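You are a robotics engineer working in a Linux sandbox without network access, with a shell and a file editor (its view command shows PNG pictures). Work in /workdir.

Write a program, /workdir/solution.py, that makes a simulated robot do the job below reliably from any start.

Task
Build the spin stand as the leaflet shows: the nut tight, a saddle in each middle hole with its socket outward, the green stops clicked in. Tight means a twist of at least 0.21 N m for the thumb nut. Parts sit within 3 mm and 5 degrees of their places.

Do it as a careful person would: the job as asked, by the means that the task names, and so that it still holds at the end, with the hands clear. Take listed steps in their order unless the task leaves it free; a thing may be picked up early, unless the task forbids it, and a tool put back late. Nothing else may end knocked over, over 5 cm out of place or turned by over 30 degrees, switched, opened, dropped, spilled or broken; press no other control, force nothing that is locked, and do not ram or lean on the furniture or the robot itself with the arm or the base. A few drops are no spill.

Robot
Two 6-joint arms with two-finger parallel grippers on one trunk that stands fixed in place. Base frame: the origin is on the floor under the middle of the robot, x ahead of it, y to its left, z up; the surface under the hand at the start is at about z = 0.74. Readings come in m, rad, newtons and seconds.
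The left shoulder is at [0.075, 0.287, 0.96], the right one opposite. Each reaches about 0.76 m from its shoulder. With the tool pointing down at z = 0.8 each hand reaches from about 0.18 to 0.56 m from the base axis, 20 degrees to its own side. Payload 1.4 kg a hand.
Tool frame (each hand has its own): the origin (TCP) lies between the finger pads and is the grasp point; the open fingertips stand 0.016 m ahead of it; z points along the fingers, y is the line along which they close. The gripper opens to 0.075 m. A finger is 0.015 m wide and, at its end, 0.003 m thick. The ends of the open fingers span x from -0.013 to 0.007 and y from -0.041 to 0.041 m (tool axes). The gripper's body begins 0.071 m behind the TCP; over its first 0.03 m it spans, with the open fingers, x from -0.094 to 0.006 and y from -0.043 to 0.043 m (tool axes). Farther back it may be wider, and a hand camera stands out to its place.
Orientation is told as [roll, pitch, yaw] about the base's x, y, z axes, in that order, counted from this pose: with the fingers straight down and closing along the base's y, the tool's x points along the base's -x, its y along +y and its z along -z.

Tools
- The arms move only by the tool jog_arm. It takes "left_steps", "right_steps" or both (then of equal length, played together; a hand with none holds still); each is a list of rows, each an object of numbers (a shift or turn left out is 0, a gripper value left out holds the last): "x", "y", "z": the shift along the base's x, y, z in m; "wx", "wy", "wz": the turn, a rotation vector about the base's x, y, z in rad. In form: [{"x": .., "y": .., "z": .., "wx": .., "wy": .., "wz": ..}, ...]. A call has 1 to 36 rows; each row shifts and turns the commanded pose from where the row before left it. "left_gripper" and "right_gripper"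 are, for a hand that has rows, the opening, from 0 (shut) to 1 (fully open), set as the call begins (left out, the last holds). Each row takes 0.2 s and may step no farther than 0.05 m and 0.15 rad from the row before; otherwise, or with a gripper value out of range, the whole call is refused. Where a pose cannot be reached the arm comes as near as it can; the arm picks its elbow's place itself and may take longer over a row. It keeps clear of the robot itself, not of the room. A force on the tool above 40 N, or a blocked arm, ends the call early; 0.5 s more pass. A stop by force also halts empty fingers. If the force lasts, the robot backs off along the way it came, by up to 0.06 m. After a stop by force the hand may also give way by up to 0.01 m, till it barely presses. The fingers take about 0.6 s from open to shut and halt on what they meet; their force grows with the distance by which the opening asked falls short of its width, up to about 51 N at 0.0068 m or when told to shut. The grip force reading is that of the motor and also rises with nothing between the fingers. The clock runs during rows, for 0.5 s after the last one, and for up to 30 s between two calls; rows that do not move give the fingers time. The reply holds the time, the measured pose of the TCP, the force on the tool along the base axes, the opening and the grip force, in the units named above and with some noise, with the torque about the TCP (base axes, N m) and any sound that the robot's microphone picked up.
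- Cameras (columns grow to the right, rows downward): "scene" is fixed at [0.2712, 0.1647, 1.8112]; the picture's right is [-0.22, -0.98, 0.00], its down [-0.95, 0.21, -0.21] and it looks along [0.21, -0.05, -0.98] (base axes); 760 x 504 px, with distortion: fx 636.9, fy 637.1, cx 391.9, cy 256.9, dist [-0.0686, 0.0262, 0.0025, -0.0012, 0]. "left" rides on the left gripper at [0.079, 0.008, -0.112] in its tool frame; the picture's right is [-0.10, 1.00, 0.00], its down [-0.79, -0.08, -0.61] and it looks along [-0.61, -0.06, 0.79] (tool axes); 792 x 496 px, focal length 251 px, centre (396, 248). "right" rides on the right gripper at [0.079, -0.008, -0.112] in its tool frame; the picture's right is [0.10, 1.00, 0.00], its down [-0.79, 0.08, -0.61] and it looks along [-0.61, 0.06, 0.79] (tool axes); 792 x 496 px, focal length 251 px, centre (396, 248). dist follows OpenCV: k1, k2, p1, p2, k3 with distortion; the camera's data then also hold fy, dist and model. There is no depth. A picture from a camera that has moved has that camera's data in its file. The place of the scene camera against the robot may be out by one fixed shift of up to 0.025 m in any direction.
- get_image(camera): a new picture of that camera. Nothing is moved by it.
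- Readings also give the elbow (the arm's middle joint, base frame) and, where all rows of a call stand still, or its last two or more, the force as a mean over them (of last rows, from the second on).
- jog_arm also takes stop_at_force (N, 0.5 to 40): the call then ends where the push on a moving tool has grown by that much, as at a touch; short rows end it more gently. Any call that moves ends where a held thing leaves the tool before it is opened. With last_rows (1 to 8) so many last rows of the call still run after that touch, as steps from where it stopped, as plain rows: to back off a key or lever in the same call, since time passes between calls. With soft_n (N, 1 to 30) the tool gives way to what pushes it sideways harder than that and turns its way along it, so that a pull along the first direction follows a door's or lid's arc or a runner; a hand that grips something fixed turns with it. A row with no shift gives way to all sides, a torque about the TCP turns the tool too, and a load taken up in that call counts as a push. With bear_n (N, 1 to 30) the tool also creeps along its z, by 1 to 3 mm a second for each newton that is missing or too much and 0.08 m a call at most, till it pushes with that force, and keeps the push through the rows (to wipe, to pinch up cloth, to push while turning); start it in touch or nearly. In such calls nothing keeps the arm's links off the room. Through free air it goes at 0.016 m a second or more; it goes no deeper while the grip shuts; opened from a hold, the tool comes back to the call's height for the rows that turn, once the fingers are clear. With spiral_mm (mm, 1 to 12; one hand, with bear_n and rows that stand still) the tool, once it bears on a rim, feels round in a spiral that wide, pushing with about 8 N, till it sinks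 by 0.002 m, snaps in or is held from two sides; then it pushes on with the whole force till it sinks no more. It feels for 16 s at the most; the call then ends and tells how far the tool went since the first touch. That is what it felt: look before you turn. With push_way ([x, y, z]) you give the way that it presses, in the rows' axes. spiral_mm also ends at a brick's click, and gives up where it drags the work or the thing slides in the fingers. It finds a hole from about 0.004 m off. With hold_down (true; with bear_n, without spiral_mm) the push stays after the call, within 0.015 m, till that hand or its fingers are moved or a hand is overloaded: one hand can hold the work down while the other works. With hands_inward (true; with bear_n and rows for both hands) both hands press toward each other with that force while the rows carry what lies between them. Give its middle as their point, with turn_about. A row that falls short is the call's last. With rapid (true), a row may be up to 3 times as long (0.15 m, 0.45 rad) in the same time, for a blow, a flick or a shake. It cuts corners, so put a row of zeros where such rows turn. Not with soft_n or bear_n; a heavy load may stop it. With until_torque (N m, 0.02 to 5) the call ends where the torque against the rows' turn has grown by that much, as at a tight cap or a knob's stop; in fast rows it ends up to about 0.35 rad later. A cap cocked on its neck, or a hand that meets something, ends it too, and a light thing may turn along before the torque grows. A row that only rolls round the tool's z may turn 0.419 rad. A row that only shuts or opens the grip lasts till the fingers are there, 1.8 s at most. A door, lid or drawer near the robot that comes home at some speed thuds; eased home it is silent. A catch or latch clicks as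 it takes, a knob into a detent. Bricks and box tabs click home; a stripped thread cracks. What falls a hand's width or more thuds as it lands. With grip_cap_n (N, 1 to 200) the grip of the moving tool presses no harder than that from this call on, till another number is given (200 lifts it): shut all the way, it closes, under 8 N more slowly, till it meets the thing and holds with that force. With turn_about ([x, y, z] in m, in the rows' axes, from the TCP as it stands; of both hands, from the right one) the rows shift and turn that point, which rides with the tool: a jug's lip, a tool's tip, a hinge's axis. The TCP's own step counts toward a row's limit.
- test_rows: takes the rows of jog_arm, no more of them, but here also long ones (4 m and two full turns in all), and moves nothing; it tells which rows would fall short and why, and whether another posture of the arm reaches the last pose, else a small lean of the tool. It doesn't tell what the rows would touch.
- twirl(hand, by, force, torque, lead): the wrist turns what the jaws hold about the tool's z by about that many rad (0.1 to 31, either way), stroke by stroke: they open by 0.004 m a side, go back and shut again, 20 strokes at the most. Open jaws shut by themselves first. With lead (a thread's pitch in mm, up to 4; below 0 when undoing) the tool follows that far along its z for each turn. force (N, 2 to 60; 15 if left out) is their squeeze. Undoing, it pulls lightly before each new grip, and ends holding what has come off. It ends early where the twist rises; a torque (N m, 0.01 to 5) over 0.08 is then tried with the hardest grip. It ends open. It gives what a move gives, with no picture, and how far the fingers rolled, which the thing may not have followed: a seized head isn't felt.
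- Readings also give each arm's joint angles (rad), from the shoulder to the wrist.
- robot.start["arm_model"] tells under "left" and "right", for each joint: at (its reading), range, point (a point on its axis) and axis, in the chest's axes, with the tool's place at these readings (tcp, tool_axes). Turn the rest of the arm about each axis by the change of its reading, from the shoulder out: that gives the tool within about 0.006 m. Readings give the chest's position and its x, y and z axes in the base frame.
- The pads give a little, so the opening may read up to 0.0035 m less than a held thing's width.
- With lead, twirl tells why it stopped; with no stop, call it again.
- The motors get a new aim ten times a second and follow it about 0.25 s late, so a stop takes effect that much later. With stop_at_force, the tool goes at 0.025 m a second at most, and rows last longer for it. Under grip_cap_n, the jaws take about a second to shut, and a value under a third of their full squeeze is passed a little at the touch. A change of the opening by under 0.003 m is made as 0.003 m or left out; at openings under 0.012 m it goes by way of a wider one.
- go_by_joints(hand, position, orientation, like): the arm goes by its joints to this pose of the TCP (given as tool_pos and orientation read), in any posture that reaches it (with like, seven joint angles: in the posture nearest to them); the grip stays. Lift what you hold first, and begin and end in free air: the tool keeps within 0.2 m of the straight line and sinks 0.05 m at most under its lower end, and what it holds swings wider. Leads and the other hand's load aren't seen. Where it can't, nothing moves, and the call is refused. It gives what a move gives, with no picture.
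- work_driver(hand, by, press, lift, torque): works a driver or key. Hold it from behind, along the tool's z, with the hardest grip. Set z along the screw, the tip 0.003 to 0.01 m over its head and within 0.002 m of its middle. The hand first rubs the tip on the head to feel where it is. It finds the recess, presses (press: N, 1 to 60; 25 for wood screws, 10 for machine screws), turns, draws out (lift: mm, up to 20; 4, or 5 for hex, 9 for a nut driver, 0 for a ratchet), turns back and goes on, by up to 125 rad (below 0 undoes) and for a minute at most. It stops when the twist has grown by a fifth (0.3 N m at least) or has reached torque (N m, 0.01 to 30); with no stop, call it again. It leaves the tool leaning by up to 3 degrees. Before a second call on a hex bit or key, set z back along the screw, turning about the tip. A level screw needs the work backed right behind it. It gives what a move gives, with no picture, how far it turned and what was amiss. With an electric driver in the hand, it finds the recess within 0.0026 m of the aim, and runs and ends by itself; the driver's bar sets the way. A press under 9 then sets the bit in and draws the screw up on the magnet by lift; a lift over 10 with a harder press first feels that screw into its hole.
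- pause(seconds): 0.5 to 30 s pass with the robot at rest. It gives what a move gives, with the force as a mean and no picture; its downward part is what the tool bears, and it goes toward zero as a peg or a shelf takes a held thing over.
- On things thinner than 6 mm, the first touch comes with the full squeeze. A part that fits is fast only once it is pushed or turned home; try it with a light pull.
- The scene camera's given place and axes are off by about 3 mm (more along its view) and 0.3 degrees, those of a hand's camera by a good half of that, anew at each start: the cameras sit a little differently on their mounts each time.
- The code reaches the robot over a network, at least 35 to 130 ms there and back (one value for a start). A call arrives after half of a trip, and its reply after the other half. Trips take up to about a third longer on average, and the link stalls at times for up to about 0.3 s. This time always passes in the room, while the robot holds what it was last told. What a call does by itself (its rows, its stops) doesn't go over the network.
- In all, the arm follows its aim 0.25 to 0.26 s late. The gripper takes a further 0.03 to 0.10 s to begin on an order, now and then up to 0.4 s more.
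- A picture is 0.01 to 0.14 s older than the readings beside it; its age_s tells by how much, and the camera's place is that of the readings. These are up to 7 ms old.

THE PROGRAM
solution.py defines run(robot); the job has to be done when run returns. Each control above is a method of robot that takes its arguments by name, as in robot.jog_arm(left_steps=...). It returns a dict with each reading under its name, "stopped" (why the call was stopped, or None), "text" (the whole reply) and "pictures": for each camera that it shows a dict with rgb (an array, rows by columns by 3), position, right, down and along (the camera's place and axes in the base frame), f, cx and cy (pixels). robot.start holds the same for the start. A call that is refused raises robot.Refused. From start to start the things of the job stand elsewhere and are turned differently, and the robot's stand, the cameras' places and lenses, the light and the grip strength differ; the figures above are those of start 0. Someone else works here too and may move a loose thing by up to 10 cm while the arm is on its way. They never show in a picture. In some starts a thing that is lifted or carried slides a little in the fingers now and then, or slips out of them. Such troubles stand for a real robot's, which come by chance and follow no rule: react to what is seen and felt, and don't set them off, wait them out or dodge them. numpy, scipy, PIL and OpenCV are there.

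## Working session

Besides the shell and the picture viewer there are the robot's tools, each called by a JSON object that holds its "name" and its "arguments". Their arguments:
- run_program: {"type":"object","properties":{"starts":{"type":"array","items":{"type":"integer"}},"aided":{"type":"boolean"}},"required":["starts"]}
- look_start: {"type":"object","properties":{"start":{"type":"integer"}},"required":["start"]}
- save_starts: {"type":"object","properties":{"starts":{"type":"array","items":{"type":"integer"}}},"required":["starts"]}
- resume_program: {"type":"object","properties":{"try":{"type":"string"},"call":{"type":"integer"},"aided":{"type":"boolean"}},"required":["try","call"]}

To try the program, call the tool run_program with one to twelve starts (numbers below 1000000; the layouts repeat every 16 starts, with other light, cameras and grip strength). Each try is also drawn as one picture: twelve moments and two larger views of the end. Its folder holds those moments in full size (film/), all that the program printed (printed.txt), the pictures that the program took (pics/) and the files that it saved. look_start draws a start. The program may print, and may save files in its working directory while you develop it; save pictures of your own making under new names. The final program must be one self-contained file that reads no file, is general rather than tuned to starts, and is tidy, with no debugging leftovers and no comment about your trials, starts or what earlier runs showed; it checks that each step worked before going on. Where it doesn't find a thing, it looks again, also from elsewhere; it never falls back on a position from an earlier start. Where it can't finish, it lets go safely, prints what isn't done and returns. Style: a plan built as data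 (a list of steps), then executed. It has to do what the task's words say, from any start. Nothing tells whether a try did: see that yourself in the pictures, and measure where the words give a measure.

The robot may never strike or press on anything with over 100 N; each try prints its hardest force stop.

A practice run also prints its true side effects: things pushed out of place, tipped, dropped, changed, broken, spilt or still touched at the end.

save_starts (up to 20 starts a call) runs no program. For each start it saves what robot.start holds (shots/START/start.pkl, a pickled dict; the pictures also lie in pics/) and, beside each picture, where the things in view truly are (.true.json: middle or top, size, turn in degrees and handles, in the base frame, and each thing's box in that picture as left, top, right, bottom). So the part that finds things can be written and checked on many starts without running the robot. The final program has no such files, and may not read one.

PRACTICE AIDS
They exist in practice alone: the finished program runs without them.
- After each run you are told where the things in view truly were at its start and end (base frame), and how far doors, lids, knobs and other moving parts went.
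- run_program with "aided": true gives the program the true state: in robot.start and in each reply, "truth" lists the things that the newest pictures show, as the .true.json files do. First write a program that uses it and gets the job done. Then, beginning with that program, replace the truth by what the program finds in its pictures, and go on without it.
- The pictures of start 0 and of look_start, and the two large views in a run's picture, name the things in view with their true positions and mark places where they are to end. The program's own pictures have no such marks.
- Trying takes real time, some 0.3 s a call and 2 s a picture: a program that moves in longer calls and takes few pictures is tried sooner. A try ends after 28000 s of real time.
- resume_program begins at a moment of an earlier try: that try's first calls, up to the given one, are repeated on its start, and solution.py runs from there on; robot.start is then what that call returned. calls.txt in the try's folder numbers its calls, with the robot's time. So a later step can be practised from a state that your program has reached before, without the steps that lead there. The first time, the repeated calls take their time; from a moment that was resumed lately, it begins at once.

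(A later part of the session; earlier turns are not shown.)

```bash
cd /workdir; cat src/a_geometry.py src/b_kinematics.py src/c_views.py src/d_mapping.py
```

```text
"""Builds the spin stand of the leaflet with two soft arms and their hand cameras.

The arms' readings are some degrees off, so every hand picture is placed on a map of the
table's speckles. Parts are found by fitting models of their edges, also while they are held.
"""
import copy
import itertools
from dataclasses import dataclass

import cv2
import numpy as np
from scipy.spatial import ConvexHull, cKDTree
from scipy.spatial.transform import Rotation

MM = 0.001
DEG = np.pi / 180
TABLE = 0.74
X, Y, Z = np.eye(3)


class Trouble(Exception):
    """A step did not work."""


# ---------------------------------------------------------------- poses (4 x 4 matrices)

def turn(vector):
    """Rotation matrices of rotation vectors."""
    return Rotation.from_rotvec(vector).as_matrix()


def turn_vector(matrix):
    return Rotation.from_matrix(matrix).as_rotvec()


def pose(place=(0, 0, 0), axes=np.eye(3)):
    place, axes = np.asarray(place, float), np.asarray(axes, float)
    result = np.zeros(np.broadcast_shapes(place.shape[:-1], axes.shape[:-2]) + (4, 4))
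    result[..., :3, :3], result[..., :3, 3], result[..., 3, 3] = axes, place, 1
    return result


def flat_pose(place, yaw):
    return pose(place, turn(np.multiply.outer(yaw, Z)))


def inverse(frame):
    axes = np.swapaxes(frame[..., :3, :3], -1, -2)
    return pose(-(axes @ frame[..., :3, 3:])[..., 0], axes)


def carry(frame, points):
    """Points given in a frame, told in its parent's axes."""
    return np.asarray(points) @ np.swapaxes(frame[..., :3, :3], -1, -2) + (
        frame[:3, 3] if frame.ndim == 2 else frame[..., None, :3, 3])


def nudged(frame, step):
    """The frame shifted by step[:3] and turned about its origin by step[3:], in outer axes."""
    step = np.asarray(step, float)
    return pose(frame[..., :3, 3] + step[..., :3], turn(step[..., 3:]) @ frame[..., :3, :3])


def shifted(frame, shift):
    return pose(frame[..., :3, 3] + shift, frame[..., :3, :3])


def step_between(start, end):
    """The step that nudges one frame onto another."""
    spin = turn_vector(end[..., :3, :3] @ np.swapaxes(start[..., :3, :3], -1, -2))
    return np.concatenate([end[..., :3, 3] - start[..., :3, 3], spin], -1)


def cross_matrix(vector):
    return np.cross(np.eye(3), np.asarray(vector)[..., None, :])


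def length(vector):
    return np.linalg.norm(vector, axis=-1)


def unit(vector):
    return vector / np.maximum(length(vector), 1e-12)[..., None]


def wrap(angle, period=2 * np.pi):
    return (angle + period / 2) % period - period / 2


def yaw_of(frame):
    return np.arctan2(frame[..., 1, 0], frame[..., 0, 0])


def spread(shift, spin, lever=(0, 0, 0), axes=np.eye(3)):
    """Covariance of a step from standard deviations along axes; it turns about the lever's end."""
    root = np.kron(np.eye(2), axes) * np.r_[np.broadcast_to(shift, 3), np.broadcast_to(spin, 3)]
    root[:3] += cross_matrix(lever) @ root[3:]
    return root @ root.T


# ---------------------------------------------------------------- the arms' links
# Joint angles are counted from the pose with the upper arm upright, the forearm ahead and the
# tool straight down, about the axes below, alike for both arms.

JOINT_AXES = np.array([Z, Y, Y, Y, X, Z])
LINKS = np.array([[0.02, 0, 0], [0, 0, 0.264], [0.245, 0, 0.06], [0, 0, -0.074], [0, 0, 0],
                  [-0.044, 0, -0.1663]])
JOINT_RANGE = np.array([[-2.0, 2.0], [-1.0, 2.0], [-1.12, 1.45], [-2.6, -0.04], [-1.53, 1.53],
                        [-2.05, 2.05]])
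ROOM_WEIGHTS = np.array([1, 1, 0.45, 1.5, 1, 1])
STRAIGHT = np.arctan2(LINKS[2, 0], LINKS[2, 2])
CAMERA_ON_WRIST = np.array([-0.13, 0, -0.045])
SHOULDER = {"left": np.array([0.06, 0.3, 0.96]), "right": np.array([0.06, -0.3, 0.96])}
TOOL_DOWN = np.diag([-1.0, 1, -1])


def link_frames(side, joints):
    """The places and the axes of the six joints, and the tool's pose."""
    joints = np.asarray(joints)
    place = np.broadcast_to(SHOULDER[side], joints.shape[:-1] + (3,))
    axes, places, directions = np.eye(3), [], []
    for index, (axis, link) in enumerate(zip(JOINT_AXES, LINKS)):
        axes = axes @ turn(np.multiply.outer(joints[..., index], axis))
        places.append(place)
        directions.append(axes @ axis)
        place = place + axes @ link
    return np.stack(places, -2), np.stack(directions, -2), pose(place, axes @ TOOL_DOWN)


def forward(side, joints):
    return link_frames(side, joints)[2]


def jacobian(side, joints, point=None):
    """How the joints shift a point that rides on the tool, and turn the tool."""
    places, directions, tool = link_frames(side, joints)
    point = tool[:3, 3] if point is None else point
    return np.vstack([np.cross(directions, point - places).T, directions.T])


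def solve_joints(side, tool):
    """Joint angles for tool poses. A pose out of reach gives an elbow beyond its range."""
    axes = tool[..., :3, :3] @ TOOL_DOWN
    wrist = tool[..., :3, 3] - axes @ LINKS[5] - SHOULDER[side]
    swing = np.arctan2(wrist[..., 1], wrist[..., 0])
    cos, sin = np.cos(swing)[..., None], np.sin(swing)[..., None]
    ahead, aside = cos * axes[..., 0, :] + sin * axes[..., 1, :], cos * axes[..., 1, :] - sin * axes[..., 0, :]
    pitch = np.arctan2(ahead[..., 2], axes[..., 2, 2])
    roll = -np.arcsin(np.clip(aside[..., 2], -1, 1))
    spin = np.arctan2(aside[..., 0], aside[..., 1])
    out = length(wrist[..., :2]) - LINKS[0, 0] - LINKS[3, 2] * np.sin(pitch)
    up = wrist[..., 2] - LINKS[3, 2] * np.cos(pitch)
    upper, fore = length(LINKS[1]), length(LINKS[2])
    cosine = (out ** 2 + up ** 2 - upper ** 2 - fore ** 2) / (2 * upper * fore)
    bend = np.arccos(np.clip(cosine, -1, 1))
    lift = np.arctan2(out, up) - np.arctan2(fore * np.sin(bend), upper + fore * np.cos(bend))
    elbow = bend - STRAIGHT
    return np.stack([swing, lift, elbow - np.maximum(cosine - 1, 0), pitch - lift - elbow, roll, spin], -1)


def joint_room(joints):
    """How far the joints may turn till one's range ends or the camera comes near the forearm."""
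    pitch, roll, spin = np.moveaxis(joints[..., 3:], -1, 0)
    x, y = CAMERA_ON_WRIST[0] * np.cos(spin), CAMERA_ON_WRIST[0] * np.sin(spin)
    y, z = y * np.cos(roll) - CAMERA_ON_WRIST[2] * np.sin(roll), y * np.sin(roll) + CAMERA_ON_WRIST[2] * np.cos(roll)
    z = z + LINKS[3, 2]
    camera = np.stack([x * np.cos(pitch) + z * np.sin(pitch), y, z * np.cos(pitch) - x * np.sin(pitch)], -1)
    nearest = np.clip(camera @ LINKS[2] / (LINKS[2] @ LINKS[2]), -1, 0)[..., None] * LINKS[2]
    return np.min([(np.minimum(joints - JOINT_RANGE[:, 0], JOINT_RANGE[:, 1] - joints) * ROOM_WEIGHTS).min(-1) - 0.02,
                   (length(camera - nearest) - 0.055) / 0.12], 0)


def within_range(side, joints):
    """Joint angles kept off their ends. The tool leans outward, about its TCP, where the wrist is at its end."""
    low, high = JOINT_RANGE[:, 0] + (0.02, 0.02, 0.06, 0.02, 0.02, 0.02), JOINT_RANGE[:, 1] - 0.02
    tool = forward(side, joints)
    for _ in range(4):
        excess = np.maximum(joints[..., 3:4] - high[3], 0)
        if excess.any():
            tool = pose(tool[..., :3, 3], turn(-0.8 * excess * link_frames(side, joints)[1][..., 3, :]) @ tool[..., :3, :3])
            joints = solve_joints(side, tool)
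    lack = np.maximum(low[2] - np.maximum(joints[..., 2:3], -STRAIGHT), 0)
    return np.clip(joints - lack * (0, 0.49, 0, 0.51, 0, 0), low, high)


def tool_axes(yaw, lean=0.0, roll=0.0):
    """The tool heading along yaw, its fingers leaning that way by lean and sideways by roll."""
    return (turn(np.multiply.outer(yaw, Z)) @ turn(np.multiply.outer(roll, X))
            @ turn(np.multiply.outer(-lean, Y)) @ TOOL_DOWN)


def read_tool(reply, side):
    axes = Rotation.from_euler("xyz", reply[side + "_orientation"]).as_matrix() @ TOOL_DOWN
    return pose(reply[side + "_tool_pos"], axes)


# ---------------------------------------------------------------- pictures

class View:
    """A picture with its camera. pose starts as the told one and is put right later."""

    def __init__(self, picture, side=None):
        self.rgb, self.side = picture["rgb"], side
        self.focal = np.array([picture["f"], picture.get("fy", picture["f"])])
        self.centre = np.array([picture["cx"], picture["cy"]]) - 0.5
        self.lens = picture.get("dist")
        axes = np.array([picture["right"], picture["down"], picture["along"]]).T
        self.told = self.pose = pose(picture["position"], Rotation.from_matrix(axes).as_matrix())
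        self.size = np.array(self.rgb.shape[1::-1])
        self.hidden = np.zeros(self.rgb.shape[:2], np.uint8)

    @property
    def place(self):
        return self.pose[:3, 3]

    def unmasked(self):
        view = copy.copy(self)
        view.hidden = np.zeros_like(self.hidden)
        return view

    def distort(self, slopes):
        if self.lens is None:
            return slopes
        k1, k2, p1, p2, k3 = self.lens
        x, y = slopes[..., 0], slopes[..., 1]
        r = x * x + y * y
        grow = 1 + r * (k1 + r * (k2 + r * k3))
        return np.stack([x * grow + 2 * p1 * x * y + p2 * (r + 2 * x * x),
                         y * grow + p1 * (r + 2 * y * y) + 2 * p2 * x * y], -1)

    def pixels(self, points):
        local = (np.asarray(points) - self.place) @ self.pose[:3, :3]
        slopes = local[..., :2] / np.maximum(local[..., 2:], 1e-3)
        return self.distort(slopes) * self.focal + self.centre

    def slopes(self, pixels):
        slopes = seen = (np.asarray(pixels) - self.centre) / self.focal
        for _ in range(0 if self.lens is None else 5):
            slopes = slopes + seen - self.distort(slopes)
        return slopes

    def on_level(self, pixels, height=TABLE):
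        return meet_level(self.pose, self.slopes(pixels), height)[0]

    def shows(self, pixels, border=2):
        """Whether pixels lie in the picture and aren't behind the camera's own gripper."""
        inside = ((pixels >= border) & (pixels < self.size - 1 - border)).all(-1)
        spot = np.clip(pixels + 0.5, 0, self.size - 1).astype(int)
        return inside & (self.hidden[spot[..., 1], spot[..., 0]] == 0)

    def tones(self, blur):
        """Logarithms of red over green, of blue over green, and of green."""
        logs = cv2.log(cv2.GaussianBlur(self.rgb.astype(np.float32), (0, 0), blur) + 6)
        return logs[..., 0] - logs[..., 1], logs[..., 2] - logs[..., 1], logs[..., 1].copy()


def meet_level(camera, slopes, height=TABLE):
    """Where a camera's rays meet a level plane, and at which depth."""
    axes = camera[..., None, :3, :] if camera.ndim > 2 else camera[:3]
    rays = axes[..., 0] * slopes[..., :1] + axes[..., 1] * slopes[..., 1:] + axes[..., 2]
    depth = (height - axes[..., 2, 3]) / np.minimum(rays[..., 2], -1e-3)
    return axes[..., 3] + rays * depth[..., None], depth


def projection(camera, points):
    """Slopes of points, their derivatives by the points, and their depths."""
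    local = (points - camera[:3, 3]) @ camera[:3, :3]
    depth = np.maximum(local[:, 2], 1e-3)
    slopes = local[:, :2] / depth[:, None]
    by_point = (camera[:3, :2].T - slopes[..., None] * camera[:3, 2]) / depth[:, None, None]
    return slopes, by_point, local[:, 2]


def by_step(by_point, levers):
    """Derivatives by a step of the frame that carries the points at these levers."""
    return np.concatenate([by_point, -by_point @ cross_matrix(levers)], -1)


def over_table(points):
    return (points[..., 0] > 0.19) & (points[..., 0] < 0.9) & (np.abs(points[..., 1]) < 0.72)


def masked_blur(values, weights, width):
    return cv2.GaussianBlur(values * weights, (0, 0), width) / (cv2.GaussianBlur(weights, (0, 0), width) + 1e-6)


def find_speckles(view):
    """The table's blue, violet and green speckles: pixels and their uncertainty.

    Also notes the table's tone in the view, against which colours are judged.
    """
    tones = view.tones(1.0 if view.side else 0.8)
    coarse = [tone[2::4, 2::4] for tone in tones]
    grid = np.stack(np.meshgrid(np.arange(2, view.size[0], 4), np.arange(2, view.size[1], 4)), -1)
    likely = over_table(view.on_level(grid)) & (coarse[0] > 0) & (coarse[1] < -0.1) & (coarse[2] > 3.6)
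    if likely.sum() < 200:
        view.table_tone = np.array([0.15, -0.3, 4.9])
        return np.zeros((0, 2)), np.zeros(0)
    middle = np.array([np.median(tone[likely]) for tone in coarse])
    for _ in range(3):
        away = np.hypot(coarse[0] - middle[0], coarse[1] - middle[1])
        close = likely & (away <= max(0.1, away[likely].min()))
        middle = np.array([coarse[0][close].mean(), coarse[1][close].mean(), np.median(coarse[2][close])])
    view.table_tone = middle
    bare = ((away < 0.13) & (coarse[2] > middle[2] - 1)).astype(np.float32)
    bare *= np.hypot(*(tone - masked_blur(tone, bare, 4) for tone in coarse[:2])) < 0.06

    def enlarge(values):
        return cv2.resize(values, tuple(view.size), interpolation=cv2.INTER_LINEAR)

    red, blue, light = (tone - enlarge(masked_blur(small, bare, width))
                        for tone, small, width in zip(tones, coarse, (3, 3, 2)))
    noise = 1.48 * np.median(np.abs(blue[2::4, 2::4][bare > 0]))
    least = max(0.05, 4 * noise)
    foreign = (blue < -0.13) | (light < -0.75) | (light > 0.3) | (enlarge(cv2.GaussianBlur(bare, (0, 0), 3)) < 0.35)
    foreign = cv2.dilate(foreign.astype(np.uint8) | view.hidden, np.ones((5, 5), np.uint8))
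    tint = np.maximum(np.maximum(blue + 0.3 * red, 0.7 * blue - 0.8 * red), 0)
    tint -= cv2.blur(cv2.morphologyEx(tint, cv2.MORPH_OPEN, np.ones((15, 15), np.uint8)), (7, 7))
    tops = cv2.dilate(tint, np.ones((9, 9), np.uint8))
    count, labels, boxes, _ = cv2.connectedComponentsWithStats(
        ((tint > 0.45 * tops) & (tops > least)).astype(np.uint8), connectivity=4)
    rows, columns = np.nonzero(labels)
    label, value = labels[rows, columns], tint[rows, columns]
    peak, top = np.zeros((2, count), np.float32)
    np.maximum.at(peak, label, value)
    np.maximum.at(top, label, tops[rows, columns])
    weight = np.maximum(value - 0.45 * peak[label], 0)

    def mean(values):
        return np.bincount(label, weight * values, count) / (np.bincount(label, weight, count) + 1e-9)

    pixels = np.stack([mean(columns), mean(rows)], -1)
    radius = np.sqrt(np.maximum(mean(columns ** 2.0 + rows ** 2.0) - (pixels ** 2).sum(-1), 0))
    good = ((np.bincount(label, foreign[rows, columns], count) == 0) & (peak > 1.3 * least)
            & (peak >= 0.999 * top) & (boxes[:, 4] >= 4) & (boxes[:, 4] < 1200)
            & (boxes[:, :2] > 1).all(-1) & (boxes[:, :2] + boxes[:, 2:4] < view.size - 1).all(-1)
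            & over_table(view.on_level(pixels)))
    return pixels[good], 0.35 + 0.1 * radius[good]


# ---------------------------------------------------------------- where the hands truly are

class ArmErrors:
    """What lies between an arm's readings and its true pose, learnt from its pictures.

    The errors are a shift (3) and a tilt (2) of the shoulder and an offset of each joint (6).
    """
    FIRST = np.array([0.012, 0.012, 0.003, 0.008, 0.025, 0.02, 0.02, 0.02, 0.05, 0.05, 0.05])
    DRIFT = np.array([0, 0, 0, 0, 0, 0.001, 0.001, 0.0015, 0.003, 0.003, 0.003])

    def __init__(self, side, told_eye):
        self.side, self.told_eye, self.eye = side, told_eye, told_eye
        self.values, self.doubt = np.zeros(11), np.diag(self.FIRST ** 2)
        self.play, self.last_joints = spread(1.5 * MM, 0.006), None

    def stand(self):
        tilt = turn(np.r_[self.values[3:5], 0])
        return pose(SHOULDER[self.side] + self.values[:3] - tilt @ SHOULDER[self.side], tilt)

    def tool(self, joints):
        return self.stand() @ forward(self.side, joints + self.values[5:])

    def joints(self, tool):
        return solve_joints(self.side, inverse(self.stand()) @ tool) - self.values[5:]

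    def joints_of(self, view):
        return solve_joints(self.side, view.told @ inverse(self.told_eye))

    def camera(self, joints):
        """The camera's pose and its derivatives by the errors."""
        camera = self.tool(joints) @ self.eye
        by_stand = np.eye(6)
        by_stand[:3, 3:] = -cross_matrix(camera[:3, 3] - SHOULDER[self.side])
        by_joints = jacobian(self.side, joints + self.values[5:], carry(inverse(self.stand()), camera[:3, 3]))
        return camera, np.hstack([by_stand[:, :5], by_joints])

    def expect(self, joints):
        """The camera's likely pose and its covariance after a move to these readings."""
        way = 0 if self.last_joints is None else length(joints - self.last_joints)
        self.doubt = self.doubt + np.diag(self.DRIFT ** 2) * (min(way, 2) + 0.05)
        self.last_joints = joints
        camera, slope = self.camera(joints)
        return camera, slope @ self.doubt @ slope.T + self.play

    def learn(self, joints, found, firmness):
        """Takes in a camera pose that was found from expect() and evidence of that firmness."""
        start = self.values
        for _ in range(3):
            camera, slope = self.camera(joints)
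            expected = slope @ self.doubt @ slope.T + self.play
            gain = self.doubt @ slope.T @ np.linalg.inv(expected)
            self.values = start + gain @ (step_between(camera, found) + slope @ (self.values - start))
        doubt = self.doubt - gain @ (expected - np.linalg.inv(np.linalg.inv(expected) + firmness)) @ gain.T
        self.doubt = (doubt + doubt.T) / 2


class SpeckleMap:
    """The table's speckles in the base frame, on which the pictures are placed."""

    def __init__(self, scene):
        self.spots = scene.on_level(self.prepare(scene))
        self.blur = 1.5 * MM

    @staticmethod
    def prepare(view):
        pixels, noise = find_speckles(view)
        view.marks, view.noise = view.slopes(pixels), noise / view.focal[0]
        return pixels

    def match(self, view, camera):
        """For each speckle of the view the nearest one of the map, with errors and derivatives."""
        slopes, by_point, depth = projection(camera, self.spots)
        slopes[depth < 0.03] = 1e3
        nearest = cKDTree(slopes).query(view.marks)[1]
        by_camera = -by_step(by_point[nearest], self.spots[nearest] - camera[:3, 3])
        return nearest, view.marks - slopes[nearest], by_camera, by_point[nearest], depth[nearest]

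    def settle(self, view, expected, doubt, step, widths):
        """Draws a camera pose onto the map. Gives a score, the pose, its firmness and the hits."""
        prior = np.linalg.inv(doubt)
        for width in widths:
            _, error, slope, _, depth = self.match(view, nudged(expected, step))
            noise = width * np.hypot(view.noise, self.blur / np.maximum(depth, 0.03))
            miss = length(error) / noise
            weight = 1 / (noise * (1 + (miss / 2.5) ** 2)) ** 2
            firmness = np.einsum("n,nia,nib->ab", weight, slope, slope)
            pull = np.einsum("n,nia,ni->a", weight, slope, error) - prior @ step
            step = step + np.linalg.solve(firmness + prior, pull)
        score = np.exp(-0.25 * miss ** 2).sum() - 0.1 * step @ prior @ step
        return score, nudged(expected, step), firmness, int((miss < 2.5).sum())

    def search(self, view, expected, doubt):
        """Tries many camera poses round the expected one and settles the likeliest."""
        steps = np.random.default_rng(0).multivariate_normal(np.zeros(6), doubt, 3000)
        ground, depth = meet_level(nudged(expected, steps), view.marks[:70])
        away = cKDTree(self.spots).query(ground, distance_upper_bound=0.03)[0]
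        scores = np.exp(-0.5 * (away / (0.02 * depth)) ** 2).sum(-1)
        return max((self.settle(view, expected, doubt, step, (3, 2.5, 2, 1.5, 1, 1, 1))
                    for step in steps[np.argsort(-scores)[:20]]), key=lambda result: result[0])

    def place(self, view, errors):
        """Finds a hand picture's true pose and lets the arm's errors learn from it."""
        view.joints = errors.joints_of(view)
        view.pose, doubt = errors.expect(view.joints)
        self.prepare(view)
        view.hits, view.doubt = 0, doubt
        if len(view.marks) < 4:
            return
        wanted = max(5, 0.4 * len(view.marks))
        result = self.settle(view, view.pose, doubt, np.zeros(6), (6, 4, 2.5, 1.5, 1, 1))
        if result[3] < wanted or np.trace(doubt[3:, 3:]) > 0.02 ** 2:
            result = max(result, self.search(view, view.pose, 1.5 * doubt), key=lambda found: found[0])
        if result[3] >= max(5, 0.15 * len(view.marks)):
            _, view.pose, firmness, view.hits = result
            view.doubt = np.linalg.inv(np.linalg.inv(doubt) + firmness)
            errors.learn(view.joints, view.pose, firmness)

    def adjust(self, views, errors):
        """One step of a joint least-squares fit of the views, the arms' errors and the map."""
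        first = {side: 6 * len(views) + 11 * index for index, side in enumerate(errors)}
        size = 6 * len(views) + 11 * len(errors)
        normal = np.diag(np.r_[np.zeros(size), np.full(2 * len(self.spots), 1e3)])
        pull, seen = np.zeros(len(normal)), np.zeros(len(self.spots))

        def add(columns, slope, error):
            np.add.at(normal, (columns[:, :, None], columns[:, None]), np.swapaxes(slope, 1, 2) @ slope)
            np.add.at(pull, columns, np.einsum("nia,ni->na", slope, error))

        for index, view in enumerate(views):
            own = 6 * index + np.arange(6)
            spot, error, by_camera, by_point, depth = self.match(view, view.pose)
            miss = length(error) / np.hypot(view.noise, self.blur / np.maximum(depth, 0.03))
            weight = (miss < 3) / view.noise / np.sqrt(1 + (miss / 1.5) ** 2)
            view.known = miss < 3
            np.add.at(seen, spot[view.known], 1)
            add(np.c_[np.tile(own, (len(spot), 1)), size + 2 * spot, size + 2 * spot + 1],
                np.concatenate([by_camera, by_point[..., :2]], -1) * weight[:, None, None], error * weight[:, None])
            if view.side:
                camera, slope = errors[view.side].camera(view.joints)
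                scale = 1 / np.repeat([0.8 * MM, 0.003], 3)
                add(np.r_[own, first[view.side] + np.arange(11)][None], (np.c_[np.eye(6), -slope] * scale[:, None])[None],
                    (step_between(view.pose, camera) * scale)[None])
            else:
                scale = 1 / np.repeat([15 * MM, 0.006], 3)
                add(own[None], np.diag(scale)[None], (step_between(view.pose, view.told) * scale)[None])
        for side, arm in errors.items():
            add(first[side] + np.arange(11)[None], np.diag(1 / arm.FIRST)[None], (-arm.values / arm.FIRST)[None])
        change = np.linalg.solve(normal, pull)
        for index, view in enumerate(views):
            view.pose = nudged(view.pose, change[6 * index:6 * index + 6])
        for side, arm in errors.items():
            arm.values = arm.values + change[first[side]:first[side] + 11]
        self.spots[:, :2] += change[size:].reshape(-1, 2)
        return seen

    def add_spots(self, views):
        """Adds the speckles that the hand pictures show and the map lacks."""
        found = [meet_level(view.pose, view.marks[~view.known]) for view in views if view.side]
        points = np.vstack([points[depth < 0.45] for points, depth in found])
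        tree, used, new = cKDTree(points), np.zeros(len(points), bool), []
        for point in points:
            group = [index for index in tree.query_ball_point(point, 2.5 * MM) if not used[index]]
            if len(group) > 1:
                used[group] = True
                new.append(points[group].mean(0))
        self.spots = np.vstack([self.spots] + new)

    def refine(self, views, errors):
        """Makes the rough map of the scene camera a fine one, from placed hand pictures."""
        for blur in (1.5, 1.0, 0.5, 0.3):
            self.blur = blur * MM
            self.adjust(views, errors)
            seen = self.adjust(views, errors)
            self.spots = self.spots[seen >= (1 if blur > 0.5 else 2)]
            if blur > 0.3:
                self.add_spots(views)
        self.blur = 0.25 * MM
        for arm in errors.values():
            arm.play = spread(0.4 * MM, 0.0015)
```

```bash
cd /workdir; cat src/e_shapes.py src/f_parts.py src/f_seats.py
```

```text
# ---------------------------------------------------------------- shapes

# Ranges of (red over green, blue over green, green), as logarithms against the table's tone.
COLOURS = {
    "yellow": [(-0.05, 0.6), (-3.0, -0.7), (-1.8, 1.0)],
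    "green": [(-3.0, -0.4), (-1.0, 0.6), (-2.2, 0.7)],
    "red": [(0.25, 3.5), (-0.45, 0.8), (-3.5, 0.3)],
    "blue": [(-3.0, -0.35), (0.33, 1.6), (-2.5, 0.3)],
    "black": [(-0.3, 0.1), (0.0, 0.6), (-3.5, -0.65)],
    "steel": [(-0.25, 0.0), (0.11, 0.5), (-1.0, 1.0)],
    "white": [(-0.25, -0.02), (0.12, 0.5), (-0.1, 1.2)],
    "brass": [(0.05, 0.6), (-1.6, -0.45), (-1.6, 0.7)],
    "wood": [(0.1, 0.5), (-0.9, -0.2), (-1.3, 0.4)],
}


class Solid:
    """A convex piece of one colour: its planes, and its edges with the normals on their two sides."""

    def __init__(self, corners, colour=None):
        self.corners, self.colour = np.asarray(corners, float), colour
        hull = ConvexHull(self.corners)
        self.planes = np.unique(hull.equations.round(7), axis=0)
        normals, edges = hull.equations[:, :3], []
        for facet, (indices, neighbours) in enumerate(zip(hull.simplices, hull.neighbors)):
            for corner, other in enumerate(neighbours):
                if other > facet and normals[facet] @ normals[other] < 0.99999:
                    edges.append([*self.corners[np.delete(indices, corner)], normals[facet], normals[other]])
        self.edges = np.array(edges)
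        self.middle = (self.corners.min(0) + self.corners.max(0)) / 2
        self.radius = length(self.corners - self.middle).max()

    def distance(self, points):
        """A lower bound on the distance of points; below zero inside."""
        return (points @ self.planes[:, :3].T + self.planes[:, 3]).max(-1)

    def blocks(self, eye, points):
        """Whether the piece stands between an eye and points."""
        at_eye = self.planes[:, :3] @ eye + self.planes[:, 3]
        rise = at_eye - (points @ self.planes[:, :3].T + self.planes[:, 3])
        crossing = at_eye / np.where(np.abs(rise) < 1e-12, 1e-12, rise)
        enter = np.where(rise > -1e-12, crossing, 0).max(-1)
        return np.maximum(enter, 0) < np.where(rise < -1e-12, crossing, 1).min(-1, initial=1)


def circle(radius, height, sides=32, middle=(0, 0)):
    angles = np.arange(sides) * 2 * np.pi / sides
    return np.c_[radius * np.cos(angles) + middle[0], radius * np.sin(angles) + middle[1],
                 np.full(sides, height)] * MM


def lathe(colour, *profile, sides=32):
    """A round piece through (radius, height) pairs in mm."""
    return Solid(np.vstack([circle(radius, height, sides) for radius, height in profile]), colour)


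def box(colour, xs, ys, zs):
    return Solid(np.array(list(itertools.product(xs, ys, zs))) * MM, colour)


def hole(colour, radius, height, middle=(0, 0), facing=Z):
    """The rim of a hole in a level face, as edges."""
    rim = circle(radius, height, 24, middle)
    after = np.roll(rim, -1, 0)
    return colour, np.stack([rim, after, np.tile(facing, (24, 1)), unit(rim.mean(0) - (rim + after) / 2)], 1)


def in_pieces(edges):
    """The edges cut into pieces of 6 mm at most."""
    counts = np.ceil(length(edges[:, 1] - edges[:, 0]) / (6 * MM)).astype(int)
    pieces = np.repeat(edges, counts, 0)
    span = (pieces[:, 1] - pieces[:, 0]) / np.repeat(counts, counts)[:, None]
    pieces[:, 0] += span * np.concatenate([np.arange(count) for count in counts])[:, None]
    pieces[:, 1] = pieces[:, 0] + span
    return pieces


class Shape:
    """Solids and holes. A part's origin is the middle of its underside, with z up."""

    def __init__(self, solids, holes=()):
        self.solids = solids
        groups = [(solid.colour, self.free_edges(solid)) for solid in solids if solid.colour] + list(holes)
        self.edges = np.vstack([edges for _, edges in groups] or [np.zeros((0, 4, 3))])
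        self.ranges = np.array([COLOURS[colour] for colour, edges in groups for _ in edges])
        self.corners = np.vstack([solid.corners for solid in solids])
        self.middle = (self.corners.min(0) + self.corners.max(0)) / 2
        self.radius = length(self.corners - self.middle).max()

    def free_edges(self, solid):
        """The edges of a solid, without those where it joins another."""
        edges = in_pieces(solid.edges)
        first, second = edges[:, 2], edges[:, 3]
        cosine = (first * second).sum(-1, keepdims=True)
        free = np.ones(len(edges), bool)
        for face, side in ((first, second), (second, first)):
            probes = edges[:, :2].mean(1) + 0.1 * MM * face - 0.4 * MM * unit(side - cosine * face)
            for other in self.solids:
                free &= (other is solid) | (other.distance(probes) > 0)
        return edges[free]

    def inside(self, colour):
        """Points well inside the solids of a colour."""
        return np.vstack([0.35 * solid.middle + 0.65 * solid.corners for solid in self.solids if solid.colour == colour])

    def distance(self, frame, points):
        """A lower bound on the distance of points, exact enough within 5 cm."""
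        local = carry(inverse(frame), points)
        result = np.maximum(self.corners.min(0) - local, local - self.corners.max(0)).max(-1)
        near = result < 0.05
        if near.any():
            result[near] = np.min([solid.distance(local[near]) for solid in self.solids], 0)
        return result

    def blocks(self, frame, eye, points):
        eye, points = carry(inverse(frame), eye), carry(inverse(frame), points)
        rays, result = unit(points - eye), np.zeros(len(points), bool)
        for solid in self.solids:
            way = solid.middle - eye
            near = ~result & (way @ way - (rays @ way) ** 2 < solid.radius ** 2)
            if near.any():
                result[near] = solid.blocks(eye, points[near])
        return result


# ---------------------------------------------------------------- the gripper (tool frame, mm)

PAD = np.array([1.0, 0, 9.5]) * MM
FINGER_END = [(7.2, 0, 13.2), (7.2, 2.15, 13.2), (5.7, 0, 14.7), (5.7, 2, 14.7), (-3.3, 0, 14.7), (-3.3, 2, 14.7),
              (-7.7, 0, 12.4), (-7.7, 2, 12.4)]
FINGER_WAIST = [(7.2, 0.7, -13.1), (7.2, 6.9, -13.1), (-29.3, 0.7, -13.1), (-29.3, 3.7, -13.1)]
FINGER_ROOT = [(7.2, 24.35, -55), (7.2, 3, -55), (-42.5, 1.9, -29.4), (-42.5, 5, -29.4), (-64.5, 3, -55),
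               (-64.5, 10, -55)]


def gripper_shape(opening):
    """The gripper as its own camera sees it; only the fingers' outer edges are fitted."""
    fingers = [Solid((np.array(piece + FINGER_WAIST) * MM + Y * opening / 2) * (1, side, 1), "black")
               for piece in (FINGER_END, FINGER_ROOT) for side in (-1, 1)]
    wide = opening / 2 / MM + 26
    shape = Shape(fingers + [box(None, (-92, 9), (-wide, wide), (-72, -54)), box(None, (-94, 6), (-46, 46), (-102, -70)),
                             Solid(np.vstack([circle(32, z, 8, (-44, 0)) for z in (-150, -100)]))])
    x, y, z = shape.edges[:, :2].mean(1).T / MM
    keep = (z > -50) & (x > -45) & ~((x > 6) & (z < 8) & (np.abs(y) - opening / 2 / MM < 2.8))
    shape.edges, shape.ranges = shape.edges[keep], shape.ranges[keep]
    return shape


def gripper_bulk(opening):
    """The gripper with its camera and wrist, as the other hand's obstacle."""
    return Shape(gripper_shape(opening).solids + [box(None, (-20, 104), (-24, 24), (-138, -100)),
                                                  box(None, (-88, 0), (-44, 44), (-250, -140))])


def finger_balls():
    """Balls (x, y, z, radius) that cover a finger, with more to spare away from its end."""
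    balls = [(x, y, z, 0) for x, z in ((7, 14.5), (5.5, 16), (1, 16), (-3.3, 16), (-8, 13.5)) for y in (0, 2.8)]
    for z, count in ((9, 4), (4, 5), (-2, 6), (-9, 6), (-17, 6), (-27, 6), (-38, 6), (-50, 6)):
        back = np.interp(z, (-55, 13), (-65, -8))
        radius = np.interp(z, (-55, -13, 13), (9, 4, 1.5))
        for x in np.linspace(7.5 - radius / 2, back + radius / 2, count):
            balls.append((x, radius, z, radius))
            if z < -20 and x > -20:
                balls.append((x, np.interp(z, (-55, -13), (18, 4)), z, radius))
    return np.array(balls)


FINGER_BALLS = finger_balls()
BODY_BALLS = np.array([(x, y, -80, 23) for x in (-78, -54, -30, -5) for y in (-30, -10, 10, 30)]
                      + [(-44, 0, z, 40) for z in (-110, -140, -170)] + [(10, 0, -122, 12), (35, 0, -122, 12),
                                                                        (60, 0, -122, 12), (86, -6, -121, 21),
                                                                        (86, 6, -121, 21)])
SLIDE_BALLS = np.array([(x, 16, -64, 16) for x in (-82, -62, -42, -22, -2)])


def gripper_balls(opening, chosen=slice(None)):
    """Middles and radii of the balls that cover the gripper, at one or several openings."""
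    moving = np.vstack([FINGER_BALLS, SLIDE_BALLS])
    balls = np.vstack([moving, moving * (1, -1, 1, 1), BODY_BALLS]) * MM
    ways = np.repeat([Y / 2, -Y / 2, 0 * Y], [len(moving), len(moving), len(BODY_BALLS)], 0)
    return balls[chosen, :3] + np.multiply.outer(opening, ways[chosen]), balls[chosen, 3]


# ---------------------------------------------------------------- the parts

@dataclass(eq=False)
class Kind:
    """A kind of part.

    poses: how it may lie over a point of the table; yaws: the turns that look different;
    twin: a pose of nearly the same outline; slack: its freedom in height and tilt as it lies.
    """
    name: str
    colour: str
    shape: Shape
    count: int = 1
    poses: tuple = (np.eye(4),)
    yaws: tuple = (0.0,)
    twin: np.ndarray = None
    slack: tuple = (0.3 * MM, 0.003)

    @property
    def round(self):
        return len(self.yaws) == 1 and self.twin is None


def washer(colour, radius, top, bore, bottom=0.0, sides=32):
    return Shape([lathe(colour, (radius, bottom), (radius, top), sides=sides)], [hole(colour, bore, top)])


def hub_shape():
    arc = [(27.8 * np.cos(angle), 27.8 * np.sin(angle)) for angle in np.linspace(24.8, 65.2, 5) * DEG]
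    lug = np.array([(x, y, z) for x, y in arc + [(11.65, 11.65)] for z in (50, 56.2)]
                   + [(max(x, 13.25), max(y, 13.25), 57.8) for x, y in arc + [(0, 0)]]) * MM
    return Shape([lathe("red", (17.6, 0), (17.6, 44)), lathe("red", (27.8, 44), (27.8, 50)),
                  lathe("steel", (3.9, 50), (3.9, 76), (2.9, 77), sides=16)]
                 + [Solid(lug * (x, y, 1), "red") for x in (-1, 1) for y in (-1, 1)])


def arm_shape(colour, bridge):
    """An arm whose notch leaves a bridge between these heights."""
    return Shape([box(colour, (11.7 * end, 150 * end), (-11, 11), (0, 10)) for end in (-1, 1)]
                 + [box(colour, (-11.7, 11.7), (-11, 11), bridge)],
                 [hole(colour, 4.2, bridge[1])]
                 + [hole(colour, 3.7, 10, (x * end, 0)) for x in (70, 100, 130) for end in (-1, 1)])


def jig_shape():
    """The tray, the rack and the arms' rests, which are screwed down round the base."""
    solids = [box("wood", (5, 115), (-215, -105), (0, 8)), box("wood", (-57, 127), (-280, -244), (0, 12))]
    solids += [Solid(np.vstack([circle(radius, z, 8, (x, y)) for z in heights]))
               for x in (25, 95) for y in (-125, -195) for radius, heights in ((12, (8, 18)), (4, (18, 23)))]
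    for side in (-1, 1):
        solids.append(box("wood", (162, 178), (59 * side, 277 * side), (0, 4)))
        solids += [box("wood", (150, 190), (y * side - 6, y * side + 6), (0, 12)) for y in (53, 283)]
    return Shape(solids)


def raised(height):
    return pose(Z * height * MM)


def steps_of(degrees, span):
    return tuple(np.arange(0, span, degrees) * DEG)


HALF_TURN = flat_pose((0, 0, 0), np.pi)
ON_TRAY = (raised(18), raised(0))
ON_RESTS = dict(poses=(raised(6),), yaws=steps_of(3, 180), slack=(6 * MM, 0.04))
SADDLE_LEG = 9.5

BASE = Kind("base", "blue", Shape([
    lathe("blue", (73.5, 0), (74.66, 2.55), (74.66, 14.5), (73.06, 16.1), (30, 19), sides=64),
    lathe("blue", (30, 19), (20, 28)), lathe("blue", (20, 28), (20, 30)), lathe("steel", (6, 30), (6, 82.5), (4.4, 84.1), sides=20)]))
JIG = Kind("jig", "wood", jig_shape())
LEAFLET = Kind("leaflet", "white", Shape([
    Solid(np.array([(x + thick, y, x + 5) for x in (0, 210) for y in (-210, 210) for thick in (0, 2)]) * MM, "white"),
    Solid(np.array([(x, y, z) for x, z in ((3, 0), (3, 4), (210, 0), (210, 211)) for y in (-208, 208)]) * MM)]),
    yaws=tuple(np.arange(-30, 31, 4) * DEG), slack=(1 * MM, 0.01))
RING = Kind("bearing ring", "steel", washer("steel", 17.6, 4.5, 6.4), 2, ON_TRAY)
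CAGE = Kind("ball cage", "brass", Shape([lathe("brass", (18.1, 2), (18.1, 4)), lathe(None, (13, 0), (13, 2), sides=8)],
                                        [hole("brass", 6.4, 4)]), 1, ON_TRAY)
DISC = Kind("clamp disc", "white", washer("white", 20, 3.8, 4.2), 1, ON_TRAY)
HUB = Kind("red hub", "red", hub_shape(), twin=flat_pose((0, 0, 0), 45 * DEG))
SILVER_ARM = Kind("silver arm", "steel", arm_shape("steel", (0, 5)), **ON_RESTS)
BLACK_ARM = Kind("black arm", "black", arm_shape("black", (5, 10)), **ON_RESTS)
NUT = Kind("thumb nut", "black", washer("black", 15.5, 12.5, 4.1))
SADDLE = Kind("saddle", "yellow", Shape(
    [box("yellow", (-21.85, 21.85), (-15.9, 15.9), (SADDLE_LEG, 18.7))]
    + [box("yellow", (-21.85, 21.85), (11.7 * side, 15.9 * side), (0, SADDLE_LEG)) for side in (-1, 1)],
    [hole("yellow", 3.9, 18.7, (13, 0))]), 4, yaws=steps_of(10, 180), twin=HALF_TURN)
PEG = Kind("green stop", "green", Shape([lathe("green", (7.9, 8.2), (7.9, 29.3), sides=20),
                                         lathe("steel", (2.2, 0), (3.55, 1.4), (3.55, 8.2), sides=16)]), 4,
           (pose((-18.75 * MM, 0, 7.9 * MM), turn(Y * np.pi / 2)),), steps_of(15, 180),
           pose((0, 0, 37.5 * MM), turn(Y * np.pi)))
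PARTS = (HUB, SILVER_ARM, BLACK_ARM, SADDLE, PEG, DISC, RING, CAGE, NUT)


@dataclass(eq=False)
class Thing:
    kind: Kind
    frame: np.ndarray
    mounted: bool = False
    detours: float = 0.0

    @property
    def place(self):
        return self.frame[:3, 3]

    @property
    def middle(self):
        return carry(self.frame, self.kind.shape.middle)


@dataclass
class Seat:
    """Where a kind belongs: at one of some poses on a carrier. It engages from travel above them."""
    kind: Kind
    carriers: tuple
    poses: np.ndarray
    travel: float


def any_yaw(x, height, degrees=10):
    return flat_pose(np.array([x, 0, height]) * MM, np.array(steps_of(degrees, 360)))


LOWER_RING_SEAT = Seat(RING, (BASE,), any_yaw(0, 30), 54 * MM)
CAGE_SEAT = Seat(CAGE, (BASE,), any_yaw(0, 34), 48 * MM)
UPPER_RING_SEAT = Seat(RING, (BASE,), any_yaw(0, 40), 44 * MM)
HUB_SEAT = Seat(HUB, (BASE,), any_yaw(0, 44), 40 * MM)
SILVER_SEAT = Seat(SILVER_ARM, (HUB,), any_yaw(0, 50, 90), 27 * MM)
BLACK_SEAT = Seat(BLACK_ARM, (SILVER_ARM,), any_yaw(0, 0, 90)[1::2], 22 * MM)
DISC_SEAT = Seat(DISC, (HUB,), any_yaw(0, 60), 17 * MM)
NUT_SEAT = Seat(NUT, (HUB,), any_yaw(0, 71.5), 5.5 * MM)
SADDLE_SEAT = Seat(SADDLE, (SILVER_ARM, BLACK_ARM),
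                   flat_pose(np.array([[100, 0, 10 - SADDLE_LEG], [-100, 0, 10 - SADDLE_LEG]]) * MM, np.array([0, np.pi])),
                   SADDLE_LEG * MM)
PEG_SEAT = Seat(PEG, (SADDLE,), any_yaw(13, 12.5), 6.2 * MM)
```

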